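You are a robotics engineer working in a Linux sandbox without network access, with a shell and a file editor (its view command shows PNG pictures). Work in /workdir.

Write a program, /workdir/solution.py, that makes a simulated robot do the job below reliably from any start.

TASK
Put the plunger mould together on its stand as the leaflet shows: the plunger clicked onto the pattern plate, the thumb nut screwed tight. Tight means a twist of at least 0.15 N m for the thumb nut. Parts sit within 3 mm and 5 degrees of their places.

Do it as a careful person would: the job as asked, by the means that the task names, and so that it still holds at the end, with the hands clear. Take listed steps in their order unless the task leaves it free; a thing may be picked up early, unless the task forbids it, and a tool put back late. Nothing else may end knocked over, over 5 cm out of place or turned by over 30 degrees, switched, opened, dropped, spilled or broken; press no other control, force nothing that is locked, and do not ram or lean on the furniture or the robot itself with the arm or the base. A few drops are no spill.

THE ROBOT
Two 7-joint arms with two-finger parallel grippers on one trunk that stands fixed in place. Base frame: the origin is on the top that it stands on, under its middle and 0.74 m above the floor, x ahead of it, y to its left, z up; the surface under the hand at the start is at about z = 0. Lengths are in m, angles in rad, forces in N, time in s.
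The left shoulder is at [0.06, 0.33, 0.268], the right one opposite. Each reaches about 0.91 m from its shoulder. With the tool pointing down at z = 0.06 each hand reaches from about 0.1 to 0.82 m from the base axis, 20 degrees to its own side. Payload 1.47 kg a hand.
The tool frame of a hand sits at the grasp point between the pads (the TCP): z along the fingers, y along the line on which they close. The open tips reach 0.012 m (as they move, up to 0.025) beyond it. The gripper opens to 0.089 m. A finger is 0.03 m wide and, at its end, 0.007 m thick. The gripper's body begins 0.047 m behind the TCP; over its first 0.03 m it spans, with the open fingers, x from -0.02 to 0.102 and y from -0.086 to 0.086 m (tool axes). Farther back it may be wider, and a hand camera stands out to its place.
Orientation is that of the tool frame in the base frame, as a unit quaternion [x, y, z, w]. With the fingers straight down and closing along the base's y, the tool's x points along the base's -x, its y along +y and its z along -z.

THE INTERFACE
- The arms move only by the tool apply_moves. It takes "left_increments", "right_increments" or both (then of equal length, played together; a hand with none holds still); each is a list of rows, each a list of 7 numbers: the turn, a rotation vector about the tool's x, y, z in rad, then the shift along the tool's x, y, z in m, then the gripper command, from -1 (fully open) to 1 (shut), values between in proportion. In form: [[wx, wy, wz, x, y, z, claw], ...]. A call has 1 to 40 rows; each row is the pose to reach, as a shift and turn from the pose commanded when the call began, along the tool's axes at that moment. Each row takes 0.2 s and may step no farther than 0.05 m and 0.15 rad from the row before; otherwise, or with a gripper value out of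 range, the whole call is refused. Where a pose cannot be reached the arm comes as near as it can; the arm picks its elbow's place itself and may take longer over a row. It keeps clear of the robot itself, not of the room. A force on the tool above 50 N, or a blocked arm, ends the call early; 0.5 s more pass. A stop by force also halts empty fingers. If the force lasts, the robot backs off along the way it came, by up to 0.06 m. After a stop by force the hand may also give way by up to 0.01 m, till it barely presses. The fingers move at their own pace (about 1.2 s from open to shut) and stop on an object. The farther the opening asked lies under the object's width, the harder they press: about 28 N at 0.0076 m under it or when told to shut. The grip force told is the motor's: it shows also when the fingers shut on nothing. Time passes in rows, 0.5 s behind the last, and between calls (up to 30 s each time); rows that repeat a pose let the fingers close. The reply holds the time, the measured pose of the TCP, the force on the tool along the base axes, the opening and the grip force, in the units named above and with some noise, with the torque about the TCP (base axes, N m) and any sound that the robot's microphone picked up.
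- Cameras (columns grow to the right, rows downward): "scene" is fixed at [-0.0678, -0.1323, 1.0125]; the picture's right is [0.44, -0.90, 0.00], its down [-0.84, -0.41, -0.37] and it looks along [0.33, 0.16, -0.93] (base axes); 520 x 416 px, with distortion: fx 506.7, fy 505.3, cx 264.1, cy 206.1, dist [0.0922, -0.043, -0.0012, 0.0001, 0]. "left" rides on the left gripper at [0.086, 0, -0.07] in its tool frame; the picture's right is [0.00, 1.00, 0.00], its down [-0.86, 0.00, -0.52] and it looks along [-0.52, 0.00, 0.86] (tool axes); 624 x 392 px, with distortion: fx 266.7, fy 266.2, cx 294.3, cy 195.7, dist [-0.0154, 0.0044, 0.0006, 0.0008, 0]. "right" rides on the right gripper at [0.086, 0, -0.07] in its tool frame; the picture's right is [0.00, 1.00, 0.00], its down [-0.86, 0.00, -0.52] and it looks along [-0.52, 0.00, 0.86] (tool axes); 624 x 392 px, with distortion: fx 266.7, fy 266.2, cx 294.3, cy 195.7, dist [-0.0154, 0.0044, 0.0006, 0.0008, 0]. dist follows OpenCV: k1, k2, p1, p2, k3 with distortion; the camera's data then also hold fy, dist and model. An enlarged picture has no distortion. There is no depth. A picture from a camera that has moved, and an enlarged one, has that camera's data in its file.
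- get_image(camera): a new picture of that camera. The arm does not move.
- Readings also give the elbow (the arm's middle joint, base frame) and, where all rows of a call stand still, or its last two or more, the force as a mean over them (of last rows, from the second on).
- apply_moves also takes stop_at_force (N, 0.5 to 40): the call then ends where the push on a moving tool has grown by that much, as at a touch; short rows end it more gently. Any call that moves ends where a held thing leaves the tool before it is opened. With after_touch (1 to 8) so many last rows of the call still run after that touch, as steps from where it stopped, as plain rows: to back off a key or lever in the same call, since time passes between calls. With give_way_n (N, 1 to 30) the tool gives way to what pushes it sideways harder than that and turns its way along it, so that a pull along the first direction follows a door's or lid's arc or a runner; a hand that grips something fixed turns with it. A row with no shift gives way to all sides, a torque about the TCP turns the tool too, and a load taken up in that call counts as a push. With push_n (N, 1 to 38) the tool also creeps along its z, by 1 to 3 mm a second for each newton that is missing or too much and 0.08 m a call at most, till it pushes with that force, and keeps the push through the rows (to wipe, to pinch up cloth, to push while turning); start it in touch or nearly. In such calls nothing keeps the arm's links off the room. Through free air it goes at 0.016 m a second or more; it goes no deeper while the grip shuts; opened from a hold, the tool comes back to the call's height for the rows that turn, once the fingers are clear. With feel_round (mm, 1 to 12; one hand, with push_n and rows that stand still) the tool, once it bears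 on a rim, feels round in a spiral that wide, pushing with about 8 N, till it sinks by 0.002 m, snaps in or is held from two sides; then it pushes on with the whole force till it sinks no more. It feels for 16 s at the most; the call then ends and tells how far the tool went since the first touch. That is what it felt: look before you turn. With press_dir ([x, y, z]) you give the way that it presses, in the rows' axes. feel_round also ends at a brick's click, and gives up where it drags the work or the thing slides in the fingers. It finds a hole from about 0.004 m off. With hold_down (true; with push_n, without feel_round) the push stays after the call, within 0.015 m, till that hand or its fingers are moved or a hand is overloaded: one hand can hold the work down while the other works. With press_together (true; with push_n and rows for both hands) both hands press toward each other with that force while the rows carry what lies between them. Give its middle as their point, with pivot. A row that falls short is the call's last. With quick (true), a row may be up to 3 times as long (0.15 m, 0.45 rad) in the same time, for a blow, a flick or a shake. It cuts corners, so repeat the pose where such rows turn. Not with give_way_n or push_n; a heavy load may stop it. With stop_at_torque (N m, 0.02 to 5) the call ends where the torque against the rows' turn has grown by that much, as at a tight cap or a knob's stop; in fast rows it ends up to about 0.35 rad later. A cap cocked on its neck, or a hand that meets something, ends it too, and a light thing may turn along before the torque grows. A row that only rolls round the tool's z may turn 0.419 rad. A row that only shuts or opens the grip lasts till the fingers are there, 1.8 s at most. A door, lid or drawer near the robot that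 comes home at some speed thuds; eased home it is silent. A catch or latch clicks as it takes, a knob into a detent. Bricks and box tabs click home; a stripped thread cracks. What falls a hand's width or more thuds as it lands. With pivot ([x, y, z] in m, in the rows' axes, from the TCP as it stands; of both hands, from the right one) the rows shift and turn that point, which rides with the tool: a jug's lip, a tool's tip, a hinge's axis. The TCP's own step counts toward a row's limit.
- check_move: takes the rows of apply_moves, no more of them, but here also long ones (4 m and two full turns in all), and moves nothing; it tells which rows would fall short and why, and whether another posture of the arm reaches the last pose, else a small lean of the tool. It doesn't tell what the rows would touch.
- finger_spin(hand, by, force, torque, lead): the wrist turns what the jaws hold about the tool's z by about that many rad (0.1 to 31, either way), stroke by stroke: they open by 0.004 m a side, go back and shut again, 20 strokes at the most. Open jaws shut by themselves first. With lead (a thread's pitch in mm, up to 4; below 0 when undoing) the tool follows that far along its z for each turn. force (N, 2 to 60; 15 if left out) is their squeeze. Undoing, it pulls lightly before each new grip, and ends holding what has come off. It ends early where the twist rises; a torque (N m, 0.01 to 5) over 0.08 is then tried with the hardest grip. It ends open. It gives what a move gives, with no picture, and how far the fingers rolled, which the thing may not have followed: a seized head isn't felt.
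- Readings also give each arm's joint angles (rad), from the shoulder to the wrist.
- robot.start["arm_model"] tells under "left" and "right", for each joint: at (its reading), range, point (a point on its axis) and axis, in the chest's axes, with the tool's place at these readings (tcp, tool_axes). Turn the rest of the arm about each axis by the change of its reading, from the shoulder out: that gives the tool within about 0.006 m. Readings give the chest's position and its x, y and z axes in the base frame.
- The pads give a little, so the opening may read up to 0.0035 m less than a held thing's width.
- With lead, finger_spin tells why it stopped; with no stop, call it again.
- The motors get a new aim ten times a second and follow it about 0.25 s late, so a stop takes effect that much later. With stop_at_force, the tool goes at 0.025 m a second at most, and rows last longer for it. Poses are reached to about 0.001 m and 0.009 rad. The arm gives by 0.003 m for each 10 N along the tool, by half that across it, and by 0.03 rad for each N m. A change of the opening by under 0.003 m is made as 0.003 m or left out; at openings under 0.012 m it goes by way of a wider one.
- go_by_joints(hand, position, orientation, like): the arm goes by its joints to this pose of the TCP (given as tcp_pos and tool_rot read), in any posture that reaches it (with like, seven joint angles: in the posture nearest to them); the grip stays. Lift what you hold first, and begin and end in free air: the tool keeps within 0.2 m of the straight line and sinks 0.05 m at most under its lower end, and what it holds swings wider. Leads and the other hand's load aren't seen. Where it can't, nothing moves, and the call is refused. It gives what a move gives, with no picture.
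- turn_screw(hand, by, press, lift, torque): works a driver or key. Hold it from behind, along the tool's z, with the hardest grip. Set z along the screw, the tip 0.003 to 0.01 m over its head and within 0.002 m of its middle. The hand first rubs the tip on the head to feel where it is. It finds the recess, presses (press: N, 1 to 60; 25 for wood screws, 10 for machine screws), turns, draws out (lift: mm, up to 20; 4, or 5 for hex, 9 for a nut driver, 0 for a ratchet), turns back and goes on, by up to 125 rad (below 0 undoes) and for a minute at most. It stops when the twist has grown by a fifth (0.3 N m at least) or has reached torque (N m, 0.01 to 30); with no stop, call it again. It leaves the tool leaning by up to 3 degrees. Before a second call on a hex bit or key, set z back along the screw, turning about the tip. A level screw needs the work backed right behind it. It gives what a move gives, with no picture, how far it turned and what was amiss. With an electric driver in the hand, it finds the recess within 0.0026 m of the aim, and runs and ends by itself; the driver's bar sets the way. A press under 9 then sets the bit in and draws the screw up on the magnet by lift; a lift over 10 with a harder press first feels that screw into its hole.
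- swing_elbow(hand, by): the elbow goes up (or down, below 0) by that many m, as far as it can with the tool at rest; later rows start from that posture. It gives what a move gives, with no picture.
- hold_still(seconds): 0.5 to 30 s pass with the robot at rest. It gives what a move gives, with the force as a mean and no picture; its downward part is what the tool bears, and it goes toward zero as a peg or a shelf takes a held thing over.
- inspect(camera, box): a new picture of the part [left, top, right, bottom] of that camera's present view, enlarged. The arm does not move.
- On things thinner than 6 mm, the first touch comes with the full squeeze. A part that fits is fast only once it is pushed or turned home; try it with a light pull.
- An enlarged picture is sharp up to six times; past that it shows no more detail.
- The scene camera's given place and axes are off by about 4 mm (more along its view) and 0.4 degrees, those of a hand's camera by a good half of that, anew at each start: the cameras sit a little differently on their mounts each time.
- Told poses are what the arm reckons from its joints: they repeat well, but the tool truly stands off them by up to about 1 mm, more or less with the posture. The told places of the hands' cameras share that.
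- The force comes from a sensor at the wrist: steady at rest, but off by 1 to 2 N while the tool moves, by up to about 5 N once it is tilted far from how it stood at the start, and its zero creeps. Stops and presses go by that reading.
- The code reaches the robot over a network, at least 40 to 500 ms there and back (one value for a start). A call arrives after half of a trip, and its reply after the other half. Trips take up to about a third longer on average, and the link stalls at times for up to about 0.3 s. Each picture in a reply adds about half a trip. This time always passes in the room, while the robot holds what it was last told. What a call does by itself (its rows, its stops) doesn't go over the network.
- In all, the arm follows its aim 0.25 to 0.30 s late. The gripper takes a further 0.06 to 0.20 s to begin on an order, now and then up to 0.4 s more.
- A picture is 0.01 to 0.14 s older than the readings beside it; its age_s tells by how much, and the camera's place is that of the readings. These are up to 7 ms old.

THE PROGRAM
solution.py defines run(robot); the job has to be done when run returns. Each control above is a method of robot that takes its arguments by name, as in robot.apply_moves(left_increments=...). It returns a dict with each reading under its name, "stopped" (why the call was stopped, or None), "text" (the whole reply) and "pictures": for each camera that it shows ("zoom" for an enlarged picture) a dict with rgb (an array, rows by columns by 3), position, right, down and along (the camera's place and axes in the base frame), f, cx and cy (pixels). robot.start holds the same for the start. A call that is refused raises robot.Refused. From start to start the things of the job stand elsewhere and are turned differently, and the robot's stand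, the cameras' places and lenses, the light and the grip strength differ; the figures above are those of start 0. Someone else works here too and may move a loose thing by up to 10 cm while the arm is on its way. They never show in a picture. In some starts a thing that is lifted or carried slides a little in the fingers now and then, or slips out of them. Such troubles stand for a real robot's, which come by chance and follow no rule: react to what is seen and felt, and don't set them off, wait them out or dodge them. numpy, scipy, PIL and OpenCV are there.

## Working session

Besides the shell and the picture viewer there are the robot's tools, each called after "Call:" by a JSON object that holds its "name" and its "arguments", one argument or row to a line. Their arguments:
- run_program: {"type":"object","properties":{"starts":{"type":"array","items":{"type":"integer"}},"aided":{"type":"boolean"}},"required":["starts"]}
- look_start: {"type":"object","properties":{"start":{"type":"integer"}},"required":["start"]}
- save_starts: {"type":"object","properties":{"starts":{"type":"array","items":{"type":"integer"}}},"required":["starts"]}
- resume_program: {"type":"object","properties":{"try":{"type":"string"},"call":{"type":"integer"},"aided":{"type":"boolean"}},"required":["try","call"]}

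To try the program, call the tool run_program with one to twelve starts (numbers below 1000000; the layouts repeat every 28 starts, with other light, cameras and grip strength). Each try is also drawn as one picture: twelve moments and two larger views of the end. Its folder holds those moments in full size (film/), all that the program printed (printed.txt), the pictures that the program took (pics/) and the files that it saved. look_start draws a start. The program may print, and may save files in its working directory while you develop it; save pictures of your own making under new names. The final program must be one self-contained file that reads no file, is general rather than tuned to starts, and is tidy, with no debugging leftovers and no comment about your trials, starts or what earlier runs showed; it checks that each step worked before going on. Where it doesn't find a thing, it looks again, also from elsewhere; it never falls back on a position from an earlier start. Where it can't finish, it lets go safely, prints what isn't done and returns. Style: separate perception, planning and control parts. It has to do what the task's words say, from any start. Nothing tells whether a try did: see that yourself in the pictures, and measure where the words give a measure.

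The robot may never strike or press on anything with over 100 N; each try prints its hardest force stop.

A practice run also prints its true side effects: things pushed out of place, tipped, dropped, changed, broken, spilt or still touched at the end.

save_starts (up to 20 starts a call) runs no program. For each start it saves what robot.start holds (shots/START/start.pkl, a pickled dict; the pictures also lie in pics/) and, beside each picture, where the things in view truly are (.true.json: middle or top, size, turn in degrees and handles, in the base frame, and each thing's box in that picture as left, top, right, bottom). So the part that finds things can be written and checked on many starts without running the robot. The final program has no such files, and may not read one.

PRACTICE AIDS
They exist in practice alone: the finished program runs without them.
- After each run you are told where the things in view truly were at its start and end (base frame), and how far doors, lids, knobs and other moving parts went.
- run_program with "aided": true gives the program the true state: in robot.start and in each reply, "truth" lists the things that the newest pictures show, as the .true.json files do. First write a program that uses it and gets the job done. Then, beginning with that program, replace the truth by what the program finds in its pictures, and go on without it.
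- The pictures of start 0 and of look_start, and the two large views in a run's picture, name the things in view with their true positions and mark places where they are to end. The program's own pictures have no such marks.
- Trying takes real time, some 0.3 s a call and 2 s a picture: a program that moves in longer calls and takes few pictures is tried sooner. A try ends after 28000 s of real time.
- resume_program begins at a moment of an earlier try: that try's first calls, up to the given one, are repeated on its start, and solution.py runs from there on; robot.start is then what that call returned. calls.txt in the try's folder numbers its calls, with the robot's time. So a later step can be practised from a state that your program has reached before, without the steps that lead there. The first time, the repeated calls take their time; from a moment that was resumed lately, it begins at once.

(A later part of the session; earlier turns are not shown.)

```bash
cd /workdir && cat src/25_fit.py src/30_kin.py src/35_plan.py
```

```text
# =============================================================================
# Perception: measuring close up, by fitting edges
# =============================================================================

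def along_polygon(corners, spacing=0.0012):
    """Points on a closed polygon's sides, and the sides' directions."""
    sides = [(np.linspace(a, b, 2 * int(np.clip(norm(b - a) / spacing, 1, 30)) + 1)[1::2], unit(b - a))
             for a, b in zip(corners, np.roll(corners, -1, 0))]
    return np.concatenate([points for points, _ in sides]), np.concatenate([way + 0 * points for points, way in sides])


def edges_of(thing, eye):
    """Points on a thing's edges and on its outline from the eye, with the edges' directions."""
    kind = thing.kind
    eye = (eye - place_of(thing.frame)) @ thing.frame[:3, :3]
    rings = [kind.ring(*corner) for corner in kind.outline]
    polygons = [ring for ring, corner in zip(rings, kind.outline_mm) if corner not in kind.blunt_mm] + kind.holes()
    for (low, high), corner in zip(itertools.pairwise(rings), kind.outline_mm):
        if high[0, 2] - low[0, 2] > 0.005 and corner not in kind.blunt_mm:
            aside = np.arctan2(np.cross(eye, low - eye)[:, 2], -(low - eye)[:, :2] @ eye[:2])
            polygons += [np.array([low[i], high[i]]) for i in (range(4) if kind.sides else (aside.argmin(), aside.argmax()))]
    found = [along_polygon(polygon) if len(polygon) > 2 else [half[:len(half) // 2] for half in along_polygon(polygon)]
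             for polygon in polygons]
    points, ways = (np.concatenate(column) for column in zip(*found))
    return carry(thing.frame, points), ways @ thing.frame[:3, :3].T


def unobstructed(points, eye, things):
    """Which points the eye sees past the things."""
    rays = points[:, None] + unit(eye - points)[:, None] * np.r_[0.0005, 0.001, np.arange(0.002, 0.15, 0.002)][:, None]
    return ~np.any([thing.contains(rays, 0.00015).any(1) for thing in things] + [points[:, 2] < -0.004], 0)


def finger_blocks(tool, gap):
    """The fingers as things, a little oversize."""
    finger = Kind("finger", "", ((20, 0), (20, 70)), sides=(0.017, 0.008))
    return [Thing(finger, tool @ shift([0, side * (gap / 2 + 0.0072), finger_reach(gap) - 0.069])) for side in (-1, 1)]


class Slopes:
    """How fast a picture's colours change, across any direction."""

    def __init__(self, picture, coils=0):
        """With coils, their pitch in pixels, a wire coil is first filled in to a solid body."""
        self.picture = picture
        colour = picture.log_colour(0.9)
        channels = np.dstack([colour.mean(-1), colour[..., 0] - colour[..., 1], colour[..., 2] - colour[..., 1]])
        if coils:
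            busy = np.hypot(*np.gradient(channels[..., 0]))
            disc = cv2.getStructuringElement(cv2.MORPH_ELLIPSE, (int(coils) | 1,) * 2)
            filled = cv2.morphologyEx(np.minimum(busy / 0.03, 1), cv2.MORPH_CLOSE, disc)
            filled = cv2.morphologyEx(filled, cv2.MORPH_OPEN, disc)
            channels = np.dstack([cv2.GaussianBlur(filled, (0, 0), 1.2) * 0.4] * 3)
        self.down, self.right = (np.ascontiguousarray(slope) for slope in np.gradient(channels, axis=(0, 1)))

    def across(self, pixels, normals):
        """The slope at pixels (n, k, 2) along their normals (n, 2)."""
        return norm(sample(self.right, pixels) * normals[:, None, :1] + sample(self.down, pixels) * normals[:, None, 1:])

    def lay(self, points, ways):
        """The pixels of edge points, and the edges' normals there."""
        pixels = self.picture.project(points)
        return pixels, unit(self.picture.project(points + 1e-4 * ways) - pixels)[:, ::-1] * (1, -1)

    def best_slide(self, points, ways, reach):
        """The shift in pixels, up to reach, that lays most points on edges, and how well."""
        pixels, normals = self.lay(points, ways)
        best = np.zeros(2)
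        for span, step, stride in ((reach, 2, max(1, len(points) // 150)), (2, 1, 1)):
            slides = best + np.array(list(itertools.product(np.arange(-(span // step), span // step + 1) * step, repeat=2)))
            slope = self.across(pixels[::stride, None] + slides, normals[::stride])
            merit = (slope ** 2 / (slope ** 2 + 0.02 ** 2)).mean(0)
            best = slides[merit.argmax()]
        return merit.max(), best

    def nearest(self, pixels, normals, reach):
        """For each point, how far along its normal the likeliest edge lies, and that edge's slope."""
        offsets = np.arange(-2 * reach, 2 * reach + 0.1, 0.5)
        slope = self.across(pixels[:, None] + offsets[:, None] * normals[:, None], normals)
        before, here, after = slope[:, :-2], slope[:, 1:-1], slope[:, 2:]
        merit = (here >= before) * (here > after) * here / (here + 0.02) * np.exp(-0.5 * (offsets[1:-1] / reach) ** 2)
        peak = np.arange(len(pixels)), merit.argmax(1)
        fraction = 0.5 * (before - after)[peak] / np.minimum((before - 2 * here + after)[peak], -1e-9)
        return offsets[1:-1][peak[1]] + 0.5 * np.clip(fraction, -1, 1), here[peak] * (merit[peak] > 0)


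def fit_edges(slopes, model, pivot, doubts, reach, starts=np.zeros((1, 6))):
    """The motion that lays a model on a picture's edges, and the share of its edges that are then found.

    The model gives its visible edge points for a motion. The pivot is a frame, and doubts says how far the model
    may have shifted along (m) and turned about (rad) its axes. The search goes reach (m) sideways from each start.
    """
    picture = slopes.picture
    reach = int(reach * picture.focal[0] / picture.depth(place_of(pivot))) + 1

    def motion(state):
        return pivot @ shift(state[:3]) @ turn(state[3:]) @ inverse(pivot)

    def visible(state, border):
        points, ways = model(motion(state))
        keep = picture.inside(picture.project(points), border) & (norm(np.cross(ways, unit(points - picture.position))) > 0.1)
        return points[keep], ways[keep]

    def refined(state, start, points, normals, offsets, weights):
        here = picture.project(points)
        back = carry(inverse(motion(state)), points)
        rates = np.array([np.sum((picture.project(carry(motion(state + step), back)) - here) * normals, 1) / 1e-5
                          for step in 1e-5 * np.eye(6)]).T
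        weights = weights * min(1.0, 60 / max(weights.sum(), 1))
        prior = 1 / np.maximum(doubts, 1e-6) ** 2
        return state + np.linalg.solve(rates.T * weights @ rates + np.diag(prior), rates.T * weights @ offsets - prior * (state - start))

    tries = []
    for start in starts:
        points, ways = visible(start, 0)
        if len(points) > 15:
            tries.append((*slopes.best_slide(points, ways, reach), start, points, ways))
    if not tries:
        return np.eye(4), 0.0
    _, slide, start, points, ways = max(tries, key=lambda found: found[0])
    normals = slopes.lay(points, ways)[1]
    state = refined(start, start, points, normals, normals @ slide, np.ones(len(points)))
    for window in (4, 3, 3, 2, 1.5, 1.5):
        points, ways = visible(state, 4)
        if len(points) < 15:
            return np.eye(4), 0.0
        pixels, normals = slopes.lay(points, ways)
        offsets, slope = slopes.nearest(pixels, normals, window)
        weights = slope ** 2 / (slope ** 2 + 0.012 ** 2) / (1 + (offsets / (0.6 * window)) ** 2)
        state = refined(state, start, points, normals, offsets, weights)
    return motion(state), np.mean((np.abs(offsets) < 1.6) & (slope > 0.008))


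def measure(picture, things, blockers, pivot, doubts, reach, starts=np.zeros((1, 6))):
    """The motion that brings things, as one body, to where a close picture shows them; and how well they fit."""
    def model(motion):
        moved = [thing.moved(motion) for thing in things]
        points, ways = (np.concatenate(column) for column in zip(*(edges_of(thing, picture.position) for thing in moved)))
        keep = unobstructed(points, picture.position, moved + blockers)
        return points[keep], ways[keep]

    coils = 0.0032 * picture.focal[0] / picture.depth(things[0].middle) if things[0].kind is SPRING else 0
    return fit_edges(Slopes(picture, coils), model, pivot, np.asarray(doubts), reach, starts)


# =============================================================================
# Planning: the robot's body, the free room, paths and grips
# =============================================================================

FULL_GAP = 0.089
# Capsules (link, end, end, radius) of the right arm with all joints at zero, from its foot.
LINKS = (
    (0, (0, 0, .03), (0, 0, .16), .05), (1, (0, 0, .21), (0, 0, .267), .05),
    (2, (0, -.01, .267), (0, .06, .267), .05), (2, (0, .07, .3), (0, .07, .36), .047),
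    (2, (0, .03, .38), (0, 0, .39), .047), (3, (0, 0, .43), (.0525, 0, .56), .047),
    (4, (.0525, -.035, .56), (.0525, -.065, .56), .045), (4, (.03, -.065, .59), (-.025, -.06, .65), .043),
    (4, (-.025, -.02, .665), (-.025, 0, .76), .042), (5, (-.025, -.03, .795), (-.025, -.06, .83), .037),
    (5, (-.025, -.06, .867), (-.025, -.06, .9035), .037), (6, (-.025, 0, .9035), (-.101, 0, .9035), .041),
    (6, (-.101, 0, .94), (-.101, 0, .975), .041))
# Balls (x, y, z, radius) of the gripper's body and camera in the tool frame.
HAND_BODY = (
    (0, 0, -.135, .043), (0, .045, -.165, .018), (0, -.045, -.165, .018),
    (0, .03, -.105, .032), (0, -.03, -.105, .032), (0, .035, -.068, .023), (0, -.035, -.068, .023),
    (0, 0, -.068, .023), (-.04, .015, -.102, .025), (-.04, -.015, -.102, .025),
    (.05, 0, -.115, .02), (.072, 0, -.098, .02), (.09, 0, -.077, .027))
# Capsules (end, end, radius) of the mast between the arms.
MAST = (((0, 0, -.03), (0, 0, .02), .052), ((0, 0, .04), (0, 0, .09), .035), ((-.08, 0, .12), (-.08, 0, .12), .03),
        ((-.08, .012, .1), (.07, .012, .1), .017), ((-.08, -.012, .1), (.07, -.012, .1), .017),
        ((0, 0, .1), (-.12, 0, .7), .025), ((-.13, 0, .8), (-.13, 0, .8), .11))


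def finger_reach(gap):
    """How far the fingertips reach beyond the TCP at an opening."""
    return np.sqrt(0.055 ** 2 - (gap / 2 - 0.0089) ** 2) - 0.03


def finger_balls(gap):
    """Balls (x, y, z, radius) of the fingers and their knuckles in the tool frame."""
    tip, half = finger_reach(gap), gap / 2
    one = [(x, half + .004, tip - back, .007) for x in (-.009, 0, .009) for back in (.007, .019)]
    one += [(x, half + .007, tip - .034, .011) for x in (-.006, .006)]
    one += [(0, half + .013, tip - .055, .018), (0, half + .022, tip - .076, .021)]
    return np.array(one + [(x, -y, z, r) for x, y, z, r in one])


class Chain:
    """The kinematics of one arm, and the balls that stand for its links."""

    def __init__(self, start, hand):
        model = start["arm_model"][hand]
        chest = pose(np.transpose(start["chest axes"]), start["chest position"])
        self.limits = np.array(model["range"])
        self.points = carry(chest, model["point"])
        self.axes = unit(np.array(model["axis"]) @ chest[:3, :3].T)
        tool = chest @ pose(np.transpose(model["tool_axes"]), model["tcp"])
        to_zero = self.frames(-np.array(model["at"]))
        self.points = carry(to_zero[:7], self.points[:, None])[:, 0]
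        self.axes = np.einsum("kij,kj->ki", to_zero[:7, :3, :3], self.axes)
        self.tool_at_zero = to_zero[7] @ tool
        self.foot = self.points[0] * (1, 1, 0)
        self.sense = np.sign(self.axes[0, 2])
        balls = [(link, *(point * (1, self.sense, 1) + self.foot), radius) for link, a, b, radius in LINKS
                 for point in np.linspace(a, b, 1 + int(np.ceil(norm(np.subtract(a, b)) / 0.045)))]
        self.ball_links = np.array([ball[0] for ball in balls])
        self.link_balls = np.array([ball[1:] for ball in balls])

    def frames(self, joints):
        """How each link has moved away from its place at zero: (..., 8, 4, 4)."""
        skew = np.cross(np.eye(3), self.axes[:, None])
        angle = joints[..., None, None]
        steps = np.zeros(joints.shape + (4, 4))
        steps[..., :3, :3] = np.eye(3) + np.sin(angle) * skew + (1 - np.cos(angle)) * (skew @ skew)
        steps[..., :3, 3] = self.points - (steps[..., :3, :3] @ self.points[..., None])[..., 0]
        steps[..., 3, 3] = 1
        frames = np.empty(joints.shape[:-1] + (8, 4, 4))
        frames[..., 0, :, :] = np.eye(4)
        for i in range(7):
            frames[..., i + 1, :, :] = frames[..., i, :, :] @ steps[..., i, :, :]
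        return frames

    def tool(self, joints):
        return self.frames(joints)[..., 7, :, :] @ self.tool_at_zero

    def balls(self, joints, tool_balls):
        """Centres (..., n, 3) and radii (n) of the links' balls, followed by those given in the tool frame."""
        frames = self.frames(joints)
        own = frames[..., self.ball_links, :3, :]
        links = (own[..., :3] @ self.link_balls[:, :3, None])[..., 0] + own[..., 3]
        hand = carry(frames[..., 7, :, :] @ self.tool_at_zero, tool_balls[:, :3])
        return np.concatenate([links, hand], -2), np.r_[self.link_balls[:, 3], tool_balls[:, 3]]

    def slack(self, joints):
        """The least distance of any joint from its limits."""
        return np.minimum(joints - self.limits[:, 0], self.limits[:, 1] - joints).min(-1)

    def solve(self, targets, joints, elbow=None, rounds=8):
        """Postures (n, 7) near the given ones that reach the targets, and whether they do.

        With elbow, the elbow is also drawn that far aside of the arm's upright plane.
        """
        joints = np.array(joints, float)
        aside = unit(np.cross(Z, self.wrist(targets) - self.foot))
        for i in range(rounds + 1):
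            frames = self.frames(joints)
            tool = frames[:, 7] @ self.tool_at_zero
            points = (frames[:, :7, :3, :3] @ self.points[..., None])[..., 0] + frames[:, :7, :3, 3]
            axes = (frames[:, :7, :3, :3] @ self.axes[..., None])[..., 0]
            twist = np.cross(np.swapaxes(tool[:, :3, :3], 1, 2), np.swapaxes(targets[:, :3, :3], 1, 2)).sum(1) / 2
            miss = np.c_[place_of(targets) - place_of(tool), 0.3 * twist]
            if i == rounds:
                break
            rates = np.concatenate([np.cross(axes, place_of(tool)[:, None] - points), 0.3 * axes], -1)
            if elbow is not None and i < rounds - 4:
                swing = np.einsum("nkj,nj->nk", np.cross(axes, points[:, 3:4] - points), aside) * (np.arange(7) < 3)
                rates = np.concatenate([rates, 0.5 * swing[..., None]], -1)
                miss = np.c_[miss, 0.5 * (elbow - np.sum((points[:, 3] - self.foot) * aside, -1))]
            gram = np.swapaxes(rates, 1, 2) @ rates + (2e-5 + 0.02 * np.sum(miss ** 2, -1))[:, None, None] * np.eye(miss.shape[1])
            step = (rates @ np.linalg.solve(gram, miss[..., None]))[..., 0]
            joints += step / np.maximum(1, np.abs(step).max(-1, keepdims=True) / 0.5)
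        aligned = np.einsum("nij,nij->n", tool[:, :3, :3], targets[:, :3, :3]) > 2.9
        return joints, aligned & (norm(miss) < 5e-4)

    def wrist(self, targets):
        return place_of(targets) - 0.247 * axis_of(targets)

    def postures(self, targets, elbows=(0, -.07, .07, -.14, .14, -.2, .2)):
        """All sorts of postures for the targets: (index of the target, joints)."""
        offset = self.wrist(targets) - self.foot
        bearing = np.arctan2(offset[:, 1], offset[:, 0]) * self.sense
        bends = (1.1, -0.7) if axis_of(targets)[:, 2].max() > -0.8 else (1.1,)
        index, elbow, bend = np.array(list(itertools.product(range(len(targets)), elbows, bends))).T
        index = index.astype(int)
        seeds = np.zeros((len(index), 7))
        seeds[:, 0], seeds[:, 3], seeds[:, 5] = bearing[index], 1.9, bend
        seeds[:, 1] = np.clip(2.5 * (norm(offset[index, :2]) - 0.38), -0.9, 0.9)
        seeds[:, 1] += 0.15 * np.sign(seeds[:, 1])
        roll = inverse(self.tool(seeds)) @ targets[index]
        seeds[:, 6] = self.sense * np.arctan2(roll[:, 1, 0] - roll[:, 0, 1], roll[:, 0, 0] + roll[:, 1, 1])
        joints, reached = self.solve(targets[index], seeds, elbow, rounds=18)
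        joints = wrap(joints)
        return index[reached], joints[reached]


def balls_along(capsules, spacing):
    return np.array([(*point, radius) for a, b, radius in capsules
                     for point in np.linspace(a, b, 1 + int(np.ceil(norm(np.subtract(a, b)) / (spacing * radius))))])


def balls_of(thing):
    """Balls (x, y, z, radius) that fill a thing."""
    kind = thing.kind
    if kind.sides:
        size = min(kind.sides[1], 0.013)
        balls = [(x, y, kind.height / 2, 1.15 * size) for x in np.linspace(size - kind.sides[0], kind.sides[0] - size, 5)
                 for y in np.unique(np.linspace(size - kind.sides[1], kind.sides[1] - size, 3))]
    else:
        balls = []
        for (radius, low), (_, high) in itertools.pairwise(kind.outline):
            size = min(radius, max((high - low) / 2, 0.007))
            if high - low > 0.003:
                heights = np.linspace(low, high, 2 * int(np.ceil((high - low) / size / 1.5)) + 1)[1::2]
                count = 1 if size > 0.9 * radius else int(np.ceil(4 * (radius - size) / size)) + 3
                balls += [(*point, size) for height in heights for point in circle(radius - size, height, count)]
    balls = np.array(balls)
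    return np.c_[carry(thing.frame, balls[:, :3]), balls[:, 3]]


def posts_of(thing):
    """Upright cylinders (x, y, radius, top) on the table that cover a thing."""
    if thing.kind.sides or 0.3 < thing.tilt < np.pi - 0.3:
        top = 0.03 if thing.kind is BLOCK else 0
        return [(x, y, radius, max(z + radius, top)) for x, y, z, radius in balls_of(thing)]
    return [(*piece.mean(0)[:2], norm(piece[:, :2] - piece.mean(0)[:2]).max(), piece[:, 2].max()) for piece in thing.pieces()]


def gaps_between(centres, radii, balls):
    """The least gap of each stack of balls (n, k, 3) to the other balls."""
    square = np.sum(centres ** 2, -1)[..., None] + np.sum(balls[:, :3] ** 2, -1) - 2 * centres @ balls[:, :3].T
    return (np.sqrt(np.maximum(square, 0)) - radii[:, None] - balls[:, 3]).min((1, 2))


class Room:
    """Tells how clear postures of one arm are, with its opening and load, of all that it must not touch."""

    def __init__(self, chain, table, things, gap=FULL_GAP, load=None, other_arm=np.zeros((0, 4))):
        self.chain, self.table = chain, table
        self.posts = np.array([post for thing in things for post in posts_of(thing)] + [(0, 0, 0, 0)])
        self.tool_balls = np.vstack([HAND_BODY, finger_balls(gap)] + ([] if load is None else [balls_of(load)]))
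        self.robot = np.vstack([balls_along(MAST, 0.9) + (0, 0, 0, 0.012), other_arm + (0, 0, 0, 0.025),
                                [(*(chain.foot * (1, side, 1)), 0.07) for side in (1, -1)]])
        links = np.r_[chain.ball_links, np.full(len(self.tool_balls), 7)]
        self.moving = links >= 2
        self.bulky = np.arange(len(links)) < len(chain.ball_links) + len(HAND_BODY)
        self.pairs = np.nonzero((links[None] - links[:, None] >= 3) & (links[None] >= 5))

    def gaps(self, joints):
        """For postures (n, 7): the gaps to spare toward the things, toward the table top, and toward all else."""
        if len(joints) > 200:
            return np.concatenate([self.gaps(part) for part in np.array_split(joints, len(joints) // 100)], 1)
        centres, radii = self.chain.balls(joints, self.tool_balls)
        a, b = self.pairs
        rest = [(norm(centres[:, a] - centres[:, b]) - radii[a] - radii[b]).min(1) - 0.008]
        centres, radii, bulky = centres[:, self.moving], radii[self.moving], self.bulky[self.moving]
        rest += [gaps_between(centres, radii, self.robot), (self.table.easel_distance(centres) - radii).min(1) - 0.015]
        rest += [(distance + (0.01 if wall else 0.2) - centres @ normal - radii).min(1) for normal, distance, wall in self.table.edges]
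        rest += [(centres[..., 2] - radii)[:, bulky].min(1) - 0.006]
        aside = np.hypot(centres[..., :1] - self.posts[:, 0], centres[..., 1:2] - self.posts[:, 1]) - self.posts[:, 2]
        over = centres[..., 2:] - self.posts[:, 3]
        things = (np.hypot(np.maximum(aside, 0), np.maximum(over, 0)).min(2) - radii - 0.004 * bulky).min(1) - 0.002
        return np.array([things, (centres[..., 2] - radii).min(1), np.min(rest, 0)])

    def travel_gap(self, joints):
        """The gap to spare on the move, when the table and its things get a wider berth."""
        return (self.gaps(joints) - [[0.012], [0.025], [0]]).min(0)

    def clear_between(self, a, b, least):
        centres, _ = self.chain.balls(np.linspace(a, b, 5), self.tool_balls)
        steps = 2 + int(norm(np.diff(centres, axis=0)).max(1).sum() / 0.012)
        postures = np.linspace(a, b, steps + 1)[1:-1]
        return self.travel_gap(postures[steps // 2 % 6::6] if steps > 12 else postures).min() >= least and (
            steps <= 12 or self.travel_gap(postures).min() >= least)


def joint_distance(a, b):
    return norm((a - b) * (1, 1, 0.8, 0.8, 0.6, 0.6, 0.25))


def resting_postures(chain):
    """Postures with the hand high and pointing down, all round the arm's foot."""
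    spots = [shift(chain.foot + reach * heading(bearing) + height * Z) @ turn(Z * bearing) @ turn(Y * np.pi)
             for reach in (0.22, 0.3, 0.4) for bearing in np.radians(np.arange(-120, 121, 20)) for height in (0.22, 0.32, 0.45)]
    _, joints = chain.postures(np.array(spots), (0, -0.1, 0.1))
    return joints[chain.slack(joints) > 0.15]


def find_path(room, start, goal, resting, random):
    """Postures from start to goal with clear straight joint moves between them, or None."""
    chain = room.chain
    ends = np.array([start, goal])
    allowed = np.minimum(room.travel_gap(ends) - 0.002, 0)
    lifted, reached = chain.solve(np.concatenate([shift(Z * rise) @ chain.tool(ends) for rise in (0.04, 0.08, 0.14, 0.2)]),
                                  np.tile(ends, (4, 1)))
    lifted = lifted[reached]
    rolled = [np.c_[lifted[:, :6], np.full(len(lifted), end[6])] for end in ends]
    for count in (0, 40, 150, 400):
        share = random.random((2 * count, 1))
        between = start + share * (goal - start)
        loose = between[:count] + random.normal(size=(count, 7)) * random.uniform(0.1, 0.8, (count, 1))
        high = np.c_[resting[random.integers(len(resting), size=count), :6], between[count:, 6]]
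        nodes = np.vstack([lifted, *rolled, loose, high])
        nodes = np.vstack([ends, nodes[(chain.slack(nodes) > 0.05) & (room.travel_gap(nodes) > 0.01)]])
        lengths = joint_distance(nodes[:, None], nodes[None]) + 0.15
        checked = set()
        while len(checked) < 30 + 2 * count:
            _, before = dijkstra(lengths, indices=1, return_predecessors=True)
            if before[0] < 0:
                break
            route = [0]
            while route[-1] != 1:
                route.append(before[route[-1]])
            for a, b in itertools.pairwise(route):
                if (a, b) not in checked:
                    checked.add((a, b))
                    if not room.clear_between(nodes[a], nodes[b], min(allowed[0] * (a == 0), allowed[1] * (b == 1))):
                        lengths[a, b] = lengths[b, a] = 0
                        break
            else:
                return nodes[route]
    return None


@dataclass(frozen=True)
class Grip:
    """A way to take a part between the pads, which close across its axis."""
    slant: float        # degrees between the fingers and its axis; above 0 the camera is toward its top
    height: float       # the point on its axis that the pads take
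    width: float
    cost: float = 0.0

    def tool_in_part(self, thing, tilt=None):
        """The tool's pose in the part's frame, with the fingers' lower corner just off the table."""
        tilt = min(thing.kind.tilts, key=lambda rest: abs(rest - thing.tilt))
        lean = wrap(np.radians(abs(self.slant)) - tilt)
        room = place_of(thing.kind.resting((0, 0), 0, tilt))[2] + self.height * np.cos(tilt) - 0.002
        across = np.clip(0.5 * room / max(abs(np.sin(lean)), 1e-6), 0.0045, 0.015)
        inset = min((room - across * abs(np.sin(lean))) / max(np.cos(lean), 0.1), 0.014)
        flip = 1 if self.slant > 0 else -1
        pads = shift([-flip * np.sign(lean) * (0.015 - across), 0, inset - finger_reach(self.width)])
        return shift(Z * self.height) @ turn(Y * (np.pi - np.radians(abs(self.slant)))) @ turn(Z * np.pi * (flip < 0)) @ pads


def grips(height, width, *slants):
    """Grips at the slants to either side, dearer in the order given."""
    return tuple(Grip(side * slant, height, width, 0.8 * rank) for rank, slant in enumerate(slants) for side in ((1, -1) if slant else (1,)))


# The grips that put a part on the mould, and further ones that only move it or stand it up.
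FITTING_GRIPS = {
    PLATE: grips(0.008, 0.047, 0, 12, 22), PLUNGER: grips(0.06, 0.010, 0), BARREL: (Grip(30, 0.056, 0.055), Grip(-30, 0.056, 0.055, 1.5)),
    SPRING: grips(0.036, 0.0156, 0, 15, 30), COLLAR: grips(0.007, 0.024, 0, 12, 22), HANDLE: grips(0.009, 0.022, 0),
    NUT: grips(0.014, 0.0265, 0)}
MOVING_GRIPS = {
    STAND: grips(0.04, 0.045, 0, 20), PLATE: grips(0.008, 0.047, 35), PLUNGER: grips(0.05, 0.010, 47, 65, 80, 30),
    BARREL: grips(0.056, 0.055, 0) + grips(0.045, 0.055, 45, 65), SPRING: grips(0.03, 0.0156, 45, 65),
    COLLAR: grips(0.007, 0.024, 35), HANDLE: grips(0.009, 0.022, 15, 30), NUT: grips(0.012, 0.0265, 15, 30)}
FINGER_ROOM = 0.016
# Where, in the tool frame, a thing is looked at: by the empty hand, and past a load.
SIGHT, SIGHT_PAST_LOAD = np.array([0.005, 0, 0.085]), np.array([0.04, 0, 0.115])


@dataclass(frozen=True, eq=False)
class Site:
    """A line of tool poses, the first to look from and the last to act at, and the postures along it."""
    hand: str
    poses: np.ndarray
    postures: np.ndarray
    cost: float


def best_sites(hand, lines, travel_room, work_room, now, costs=0.0, roll=0.0):
    """The lines of poses (n, k, 4, 4) that an arm can follow, the easiest first.

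    The wrist keeps room to roll that much further, as a screw is tightened.
    """
    chain = work_room.chain
    index, joints = chain.postures(lines[:, 0])
    rolled = np.r_[np.zeros(6), roll]
    keep = np.minimum(chain.slack(joints), chain.slack(joints + rolled)) > 0.15
    if keep.any():
        keep[keep] = travel_room.travel_gap(joints[keep]) > 0
    index, trail = index[keep], joints[keep][:, None]
    cost = np.broadcast_to(costs, len(lines))[index] + 0.15 * joint_distance(trail[:, 0], now)
    worst = np.full((3, len(index)), 1.0)
    for leg, share in itertools.product(range(lines.shape[1] - 1), (1 / 3, 2 / 3, 1)):
        if not len(index):
            return []
        targets = lines[index, leg + 1].copy()
        targets[:, :3, 3] += (1 - share) * (place_of(lines[index, leg]) - place_of(targets))
        joints, reached = chain.solve(targets, trail[:, -1], rounds=5)
        things, top, rest = work_room.gaps(joints)
        slack = np.minimum(chain.slack(joints), chain.slack(joints + rolled))
        stride = joint_distance(joints, trail[:, -1])
        keep = reached & (things > 0) & (top > -0.002) & (rest > 0) & (slack > 0.15) & (stride < 0.45)
        worst = np.minimum(worst, [things / 0.012, rest / 0.05, slack / 0.6])[:, keep]
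        index, trail, cost = index[keep], np.concatenate([trail, joints[:, None]], 1)[keep], (cost + 2 * stride ** 2)[keep]
    for share in np.linspace(0, 1, 5)[1:] if roll and len(index) else ():
        things, _, rest = work_room.gaps(trail[:, -1] + share * rolled)
        worst[:2] = np.minimum(worst[:2], [things / 0.012, rest / 0.05])
    cost = cost + 3 * ((1 - worst) ** 2).sum(0) + 0.15 * np.abs(trail[:, -1, 4]) + 0.3 * (np.abs(trail[:, -1, 5]) < 0.25)
    return [Site(hand, lines[index[i]], trail[i], cost[i]) for i in np.argsort(cost) if worst[:, i].min() > 0]


def looking_at(tool, point, sight):
    """The tool's pose, shifted so that the point lies at sight in its frame."""
    return pose(tool[:3, :3], point - tool[:3, :3] @ sight)
```

```bash
cd /workdir && cat dev.py lib0.py t_sv.py t_fing.py && ls runs && cat exp.py
```

```text
from sol import *
import pickle,time,sys
np.set_printoptions(precision=3,suppress=True,linewidth=200)
def rballs(st,m):
    C=[];R=[]
    for h in HANDS:
        c=Chain(st,h); a,b=c.balls(np.array(m[h+'_joint angles']),np.r_[HAND_BODY,finger_balls(m[h+'_finger_gap'])]); C+=list(a);R+=list(b*1.1+.003)
        C.append(c.foot); R.append(.072)
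    for a,b,r in MAST:
        for x in np.linspace(a,b,2+int(norm(np.subtract(a,b))/.02)): C.append(x);R.append(r+.005)
    return np.array(C),np.array(R)
def views(s):
    st,out=pickle.load(open(f'sv/{s}.pkl','rb')); V=[]
    for hh in HANDS:
        ps=[(Picture(r['pictures'][h]),m) for h,r,m in out if h==hh]
        bal=white_balance([p for p,m in ps]); V+=[View(p,bal,rballs(st,m)) for p,m in ps]; V[-1].bal=bal
    T={}
    for r in [st]+[r for h,r,m in out]:
        for t in r['truth']: T[t['name']]=t
    return st,V,T
def classmap(v):
    im=v.picture.rgb//3
    for n,c in (('table',(120,100,60)),('floor',(0,0,200)),('grey',(230,230,230)),('dark or wood',(0,160,160)),('wood',(255,120,0)),('pink',(255,0,200)),('yellow',(255,255,0)),('green',(0,255,0))): im[v.masks[n]]=c
    return im
def grid(ims,c,out='v/a.png'):
    ims=list(ims); ims+=[ims[0]*0]*(-len(ims)%c)
    cv2.imwrite(out,np.vstack([np.hstack(ims[i:i+c]) for i in range(0,len(ims),c)])[...,::-1])
NAMES={STAND:'mould stand',PLATE:'pattern plate',PLUNGER:'plunger',BARREL:'mould barrel',SPRING:'coil spring',COLLAR:'spring collar',HANDLE:'cross handle',NUT:'thumb nut',BLOCK:'peg block',TUB:'sealed corn starch tub'}
import json
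def loadpic(f):
    p=json.load(open(f[:-4]+'.json')); p['rgb']=cv2.imread(f)[...,::-1].copy(); return p
def drawfit(pic,things,blockers=(),k=1.5,col=(255,0,0),im=None):
    if im is None: im=cv2.resize(pic.rgb,None,fx=k,fy=k,interpolation=cv2.INTER_CUBIC)
    for t in things:
        P,_=edges_of(t,pic.position); P=P[unobstructed(P,pic.position,list(things)+list(blockers))]
        for u in (pic.project(P)+.5)*k-.5:
            if abs(u).max()<4000: cv2.circle(im,tuple(np.round(u*8).astype(int)),8,col,-1,cv2.LINE_AA,3)
    return im
import numpy as np, cv2, time, pickle
from scipy.spatial.transform import Rotation as Rot
np.set_printoptions(precision=4,suppress=True,linewidth=200)
def rotm(v): return Rot.from_rotvec(v).as_matrix()
def down(yaw=0.0): return rotm([0,0,yaw])@np.diag([-1.,1,-1])
class Kin:
    def __init__(s,start,hand):
        m=start['arm_model'][hand]; c=np.array(start['chest position'])
        s.q0=np.array(m['at']); s.lim=np.array(m['range']); s.P=np.array(m['point'])+c
        s.A=np.array(m['axis']); s.A/=np.linalg.norm(s.A,axis=1)[:,None]
        s.p0=np.array(m['tcp'])+c; s.R0=np.array(m['tool_axes']).T
    def fk(s,q):
        R=np.eye(3); t=np.zeros(3); P=[];A=[]
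        for i in range(7):
            P.append(R@s.P[i]+t); A.append(R@s.A[i])
            r=rotm(s.A[i]*(q[i]-s.q0[i])); t=R@(s.P[i]-r@s.P[i])+t; R=R@r
        return R@s.p0+t,R@s.R0,np.array(P),np.array(A)
    def ik(s,p,R,q,n=50):
        q=np.array(q,float)
        for _ in range(n):
            pp,RR,P,A=s.fk(q); e=np.r_[p-pp,Rot.from_matrix(R@RR.T).as_rotvec()]
            if np.abs(e).max()<1e-5: break
            J=np.vstack([np.cross(A,pp-P).T,A.T]); d=J.T@np.linalg.solve(J@J.T+1e-5*np.eye(6),e)
            q+=d/max(1,np.abs(d).max()/.2); q=np.clip(q,s.lim[:,0],s.lim[:,1])
        return q,np.abs(e).max()
class H:
    def __init__(s,robot,hand):
        s.r=robot; s.h=hand; s.upd(robot.start); s.p,s.R=s.mp.copy(),s.mR.copy(); s.claw=1-2*min(1,s.gap/.089); s.k=Kin(robot.start,hand)
    def upd(s,r):
        h=s.h; s.last=r
        s.mp=np.array(r[h+'_tcp_pos']); s.mR=Rot.from_quat(r[h+'_tool_rot']).as_matrix(); s.q=np.array(r[h+'_joint angles'])
        s.F=np.array(r[h+'_ft_force']); s.T=np.array(r[h+'_wrist_torque']); s.gap=r[h+'_finger_gap']; s.gf=r[h+'_grip_force']
    def rows(s,p,R,step=.03,rstep=.12):
        d=s.R.T@(np.array(p)-s.p); w=Rot.from_matrix(s.R.T@R).as_rotvec()
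        n=int(max(1,np.ceil(np.linalg.norm(d)/step),np.ceil(np.linalg.norm(w)/rstep)))
        return [[*(w*i/n),*(d*i/n),s.claw] for i in range(1,n+1)]
    def say(s,tag,r):
        extra=[l for l in r['text'].split('\n') if not l.startswith(('t:','left_','right_','chest ','left joints allow','right joints allow','stops so','hardest'))]
        print(f"[{r['t']}] {s.h} {tag}: p={s.mp} F={s.F} T={s.T} gap={s.gap} gf={s.gf}",*extra)
    def go(s,p,R=None,step=.03,tag=None,hold=0,**kw):
        R=s.R if R is None else R
        rows=s.rows(p,R,step); rows+=[rows[-1]]*hold
        r=s.r.apply_moves(**{s.h+'_increments':[[float(x) for x in w] for w in rows]},**kw); s.upd(r)
        if r['stopped'] or kw: s.p,s.R=s.mp.copy(),s.mR.copy()
        else: s.p,s.R=np.array(p,float),R
        if tag or r["stopped"] or kw or "reach" in r["text"]: s.say(tag,r)
        return r
    def grip(s,w,tag='grip'):
        s.claw=float(np.clip(1-2*w/.089,-1,1))
        r=s.r.apply_moves(**{s.h+'_increments':[[0,0,0,0,0,0,s.claw]]}); s.upd(r); s.say(tag,r); return r
    def jgo(s,p,R,like=None,tag='jgo'):
        kw={} if like is None else dict(like=[float(x) for x in like])
        r=s.r.go_by_joints(hand=s.h,position=[float(x) for x in p],orientation=Rot.from_matrix(R).as_quat().tolist(),**kw); s.upd(r)
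        s.p,s.R=(s.mp.copy(),s.mR.copy()) if r['stopped'] else (np.array(p,float),R); s.say(tag,r); return r
def proj(p, X):
    R=np.array([p['right'],p['down'],p['along']]); c=(np.array(X)-p['position'])@R.T
    x=c[...,0]/c[...,2]; y=c[...,1]/c[...,2]
    if 'dist' in p:
        k1,k2,p1,p2,k3=p['dist']; r2=x*x+y*y; d=1+k1*r2+k2*r2**2+k3*r2**3
        x,y=x*d+2*p1*x*y+p2*(r2+2*x*x), y*d+p1*(r2+2*y*y)+2*p2*x*y
    return np.stack([p['f']*x+p['cx'], p.get('fy',p['f'])*y+p['cy']],-1)
def zoom(robot,cam,X,rad,pic=None):
    pic=pic or robot.get_image(camera=cam)['pictures'][cam]
    u,v=proj(pic,X); r=rad*pic['f']/np.linalg.norm(X-pic['position']); Hh,W=pic['rgb'].shape[:2]
    return robot.inspect(camera=cam,box=[int(max(0,u-r)),int(max(0,v-r)),int(min(W,u+r)),int(min(Hh,v+r))])
def truth(r): return {t['name']:t for t in r['truth']}
def posture(a,p,R):
    """plain posture: arm plane through the wrist"""
    k=a.k; w=np.array(p)-R[:,2]*.247; az=np.arctan2(w[1]-k.P[0][1],w[0]-k.P[0][0])*np.sign(k.A[0][2])
    best=None
    for q7 in (-2,0,2):
        q,e=k.ik(np.array(p),R,[az,0,0,2.0,0,1.1,q7],100)
        if e<1e-4:
            c=abs(q[2])+abs(q[4])+.1*abs(q[6])
            if best is None or c<best[0]: best=(c,q)
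    return best[1]
def jg(a,p,R): return a.jgo(p,R,posture(a,p,R))
def ext(g): return .012+np.sqrt(.055**2-(g/2-.0089)**2)-.042
def tell(robot,*names):
    r=robot.get_image(camera='scene'); T=truth(r)
    for n in T:
        if any(k in n for k in names): print('   TRUE',n,T[n]['centre'],T[n]['yaw'],T[n]['tilt'])
    return T
from dev import *
W={}
for s in (map(int,sys.argv[1:]) if sys.argv[1:] else range(28)):
    st,V,T=views(s); t0=time.time(); tb=find_table(V); t1=time.time()
    L=T['leaflet']; c=carry(tb.easel,[[.0965,0,0]])[0]
    msg=f"{s} "+' '.join(f"{np.degrees(np.arctan2(n[1],n[0])):.0f}:{d:.3f}{'W' if w else ''}" for n,d,w in tb.edges)+f" easel {(c[:2]-L['centre'][:2])*1000//1} {wrap(np.degrees(np.arctan2(tb.easel[1,0],tb.easel[0,0]))-90-L['yaw'],360):.0f} |"
    S=Search(V,tb); F={}
    for k in (TUB,STAND,BLOCK,PLATE,NUT,COLLAR,PLUNGER,HANDLE,BARREL,SPRING):
        f=S.find(k); t=T.get(NAMES[k])
        if f is not None: S.explain([f]); F[k.name]=f.frame
        if f is None: msg+=f' {k.name[:4]}:NONE'
        elif t is None: msg+=f' {k.name[:4]}@{f.middle[:2].round(2)}'
        else:
            msg+=f' {norm(f.middle[:2]-t["centre"][:2])*1000:.0f}'
            if abs(np.degrees(f.tilt)-t['tilt'])>15: msg+='TILT'
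            if k is HANDLE: msg+=f'/{wrap(np.degrees(f.yaw)-t["yaw"],180):.0f}'
    print(msg,f'{t1-t0:.1f} {time.time()-t1:.1f}s'); W[s]=(tb.edges,tb.easel,F)
if not sys.argv[1:]: pickle.dump(W,open('worlds.pkl','wb'))
from dev import *
from scipy.optimize import least_squares
cams=[]
for s in list(range(28))+[31]:
    st,out=pickle.load(open(f'sv/{s}.pkl','rb'))
    for hh in HANDS:
        T=pose(Rotation.from_quat(st[hh+'_tool_rot']).as_matrix(),st[hh+'_tcp_pos']); d=dict(st['pictures'][hh]); Ti=inverse(T)
        d['position']=np.array([.0857,0,-.07])
        d['right']=Y; d['down']=np.array([-.85587,0,-.51719]); d['along']=np.cross(Y,d['down'])
        d['rgb']=np.max([r['pictures'][h]['rgb'] for h,r,m in out if h==hh],0).clip(0,70)
        cams.append((s,hh,d,np.mean([m[hh+'_finger_gap'] for h,r,m in out])))
P=np.array([np.r_[d['position'],d['down'],d['right'],d['f'],d['cx'],g] for s,h,d,g in cams]); print(np.array2string(np.c_[P.mean(0),P.std(0)].T,precision=5))
# lines: end, end (x,y-g/2,z) mm
L=np.array([[(14,2.5,11),(14,6,11)],[(10,0,11),(-11,0,11)],[(-14,0,7),(-14,0,-16)],[(14,7,9),(14,7,0)]],float)/1000
def pts(L,g):
    p=np.concatenate([np.linspace(a,b,12) for a,b in L])+[0,g/2,0]; w=np.repeat(unit(L[:,1]-L[:,0]),12,0)
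    return np.r_[p,p*[1,-1,1]],np.r_[w,w*[1,-1,1]]
SL=[Slopes(Picture(d)) for s,h,d,g in cams]
for it in range(5):
    Ts=[];R=[];Q=[]
    for (s,h,d,g),sl in zip(cams,SL):
        p,w=pts(L,g)
        M,q=fit_edges(sl,lambda m:(carry(m,p),w@m[:3,:3].T),shift([0,0,.012]),np.array([.004,.004,.004,.004,.004,.004]),.008,np.arange(-.006,.0061,.0015)[:,None]*[-.72,0,.69,0,0,0])
        Ts.append(np.r_[carry(M,[[0,0,.012]])[0]-[0,0,.012],rotation_vector(M)]); Q.append(q)
        px,n=sl.lay(carry(M,p),w); R.append(sl.nearest(px,n,2)[0])
    Ts=np.array(Ts);R=np.array(R); r=np.median(R,0); r=(r[:48]-r[48:])/2
    print(it,'mean',Ts.mean(0)*1000,'sd',Ts.std(0)*1000,'q',np.min(Q),np.mean(Q),'res',np.abs(r).max(),R.std(0).mean())
    sl=SL[0]; L=L+Ts.mean(0)[:3]*[1,0,1]
    for i in range(4):
        k=np.polyfit(np.linspace(0,1,12),r[i*12:i*12+12],1)
        for j in (0,1):
            e=np.array([[0,0,1],[0,1,0],[0,1,0],[0,1,0]][i],float); p=L[i,j]+[0,.0444,0]
            px,n=sl.lay(p[None],unit(L[i,1]-L[i,0])[None]); rate=(sl.picture.project(p+1e-4*e)-px[0])@n[0]/1e-4
            L[i,j]+=e*np.polyval(k,j)/rate
print((L*1000).round(2).tolist()); print(Ts[:4]*1000)
print(R.std(0).round(2)); print(np.sqrt((R**2).mean(1)).round(2))
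003_start0
004_start0
005_start0
006_start0
007_start0
008_start0
009_start0
010_start0
011_start0
012_start13
013_start21
013_start25
013_start3
014_start0
014_start1
014_start10
014_start11
014_start12
014_start2
014_start4
014_start5
014_start6
014_start7
014_start8
014_start9
015_start13
015_start14
015_start15
015_start16
015_start17
015_start18
015_start19
015_start20
015_start22
015_start23
015_start24
015_start26
016_start27
016_start31
def run(robot):
    arms=[H(robot,'left'),H(robot,'right')]; out=[]
    st={k:v for k,v in robot.start.items()}
    for a in arms:
        p=np.array([*a.p[:2],max(a.p[2],.36)]); q,e=a.k.ik(p,a.R,a.q); a.jgo(p,a.R,q)
    for a in arms:
        q=a.q.copy(); sg=-np.sign(q[6]); first=np.clip(q[6]*-sg,1.8,2.9)*-sg
        for i in range(4):
            q[6]=first+sg*i*np.pi/2; p,R,_,_=a.k.fk(q); r=a.jgo(p,R,q)
            out.append((a.h,robot.get_image(camera=a.h),r))
    pickle.dump((st,out),open('survey.pkl','wb'))
```

View /workdir/start0/pics/000_scene.png

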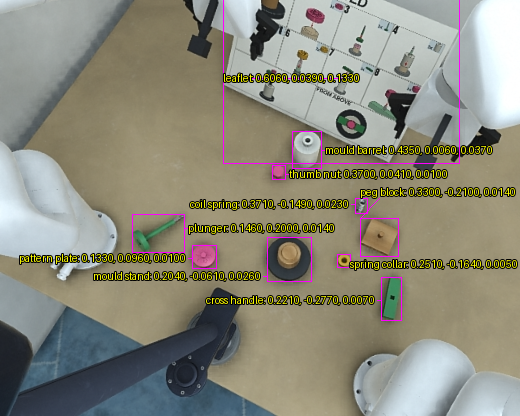

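```bash
cd /workdir && ls runs/003_start0/pics runs/004_start0/pics runs/005_start0/pics runs/011_start0 runs/011_start0/* | head -150; cat mont.py
```

```text
runs/011_start0/calls.txt
runs/011_start0/film.png
runs/011_start0/printed.txt
runs/011_start0/solution.py

runs/003_start0/pics:
000_left.json
000_left.png
000_right.json
000_right.png
000_scene.json
000_scene.png
001_zoom.json
001_zoom.png
002_zoom.json
002_zoom.png
003_zoom.json
003_zoom.png
004_zoom.json
004_zoom.png
005_zoom.json
005_zoom.png
006_zoom.json
006_zoom.png
007_zoom.json
007_zoom.png
008_zoom.json
008_zoom.png
012_zoom.json
012_zoom.png
013_zoom.json
013_zoom.png
014_zoom.json
014_zoom.png
015_zoom.json
015_zoom.png

runs/004_start0/pics:
000_left.json
000_left.png
000_right.json
000_right.png
000_scene.json
000_scene.png
006_right.json
006_right.png
007_scene.json
007_scene.png
009_right.json
009_right.png
010_scene.json
010_scene.png
012_right.json
012_right.png
013_scene.json
013_scene.png
015_right.json
015_right.png
016_scene.json
016_scene.png

runs/005_start0/pics:
000_left.json
000_left.png
000_right.json
000_right.png
000_scene.json
000_scene.png
006_right.json
006_right.png
007_zoom.json
007_zoom.png
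012_right.json
012_right.png
013_zoom.json
013_zoom.png
018_right.json
018_right.png
019_zoom.json
019_zoom.png
024_right.json
024_right.png
025_zoom.json
025_zoom.png
030_right.json
030_right.png
032_zoom.json
032_zoom.png
037_right.json
037_right.png
038_zoom.json
038_zoom.png
043_right.json
043_right.png
044_zoom.json
044_zoom.png
049_right.json
049_right.png
050_zoom.json
050_zoom.png
055_right.json
055_right.png
056_zoom.json
056_zoom.png
061_right.json
061_right.png
062_zoom.json
062_zoom.png
068_right.json
068_right.png
069_zoom.json
069_zoom.png
074_right.json
074_right.png
075_zoom.json
075_zoom.png
080_right.json
080_right.png
081_zoom.json
081_zoom.png
089_left.json
089_left.png
090_zoom.json
090_zoom.png

runs/011_start0:
calls.txt
film
film.png
pics
printed.txt
solution.py

runs/011_start0/film:
00_182s.png
01_205s.png
02_218s.png
03_236s.png
04_247s.png
05_273s.png
06_287s.png
07_302s.png
08_334s.png
09_365s.png
10_382s.png
11_395s.png

runs/011_start0/pics:
180_scene.json
180_scene.png
import sys
from PIL import Image, ImageDraw
def mont(files,out,cols=3,scale=1.0,rot=0):
    ims=[Image.open(f).convert('RGB').rotate(rot,expand=True) for f in files]
    w=int(max(i.size[0] for i in ims)*scale);h=int(max(i.size[1] for i in ims)*scale)
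    rows=(len(ims)+cols-1)//cols
    M=Image.new('RGB',(w*cols,h*rows))
    for k,(i,f) in enumerate(zip(ims,files)):
        i=i.resize((int(i.size[0]*scale),int(i.size[1]*scale)),Image.LANCZOS)
        ImageDraw.Draw(i).text((3,3),'/'.join(f.replace('/pics','').split('/')[-2:]),fill=(255,255,0))
        M.paste(i,((k%cols)*w,(k//cols)*h))
    M.save(out)
if __name__=='__main__':
    mont(sys.argv[4:],sys.argv[1],int(sys.argv[2]),float(sys.argv[3]))
```

```bash
cd /workdir && python mont.py v/a.png 3 0.8 runs/003_start0/pics/00[1-8]_zoom.png runs/003_start0/pics/01[2-5]_zoom.png && python mont.py v/b.png 4 0.62 runs/005_start0/pics/*_zoom.png
```

```text
(no output)
```

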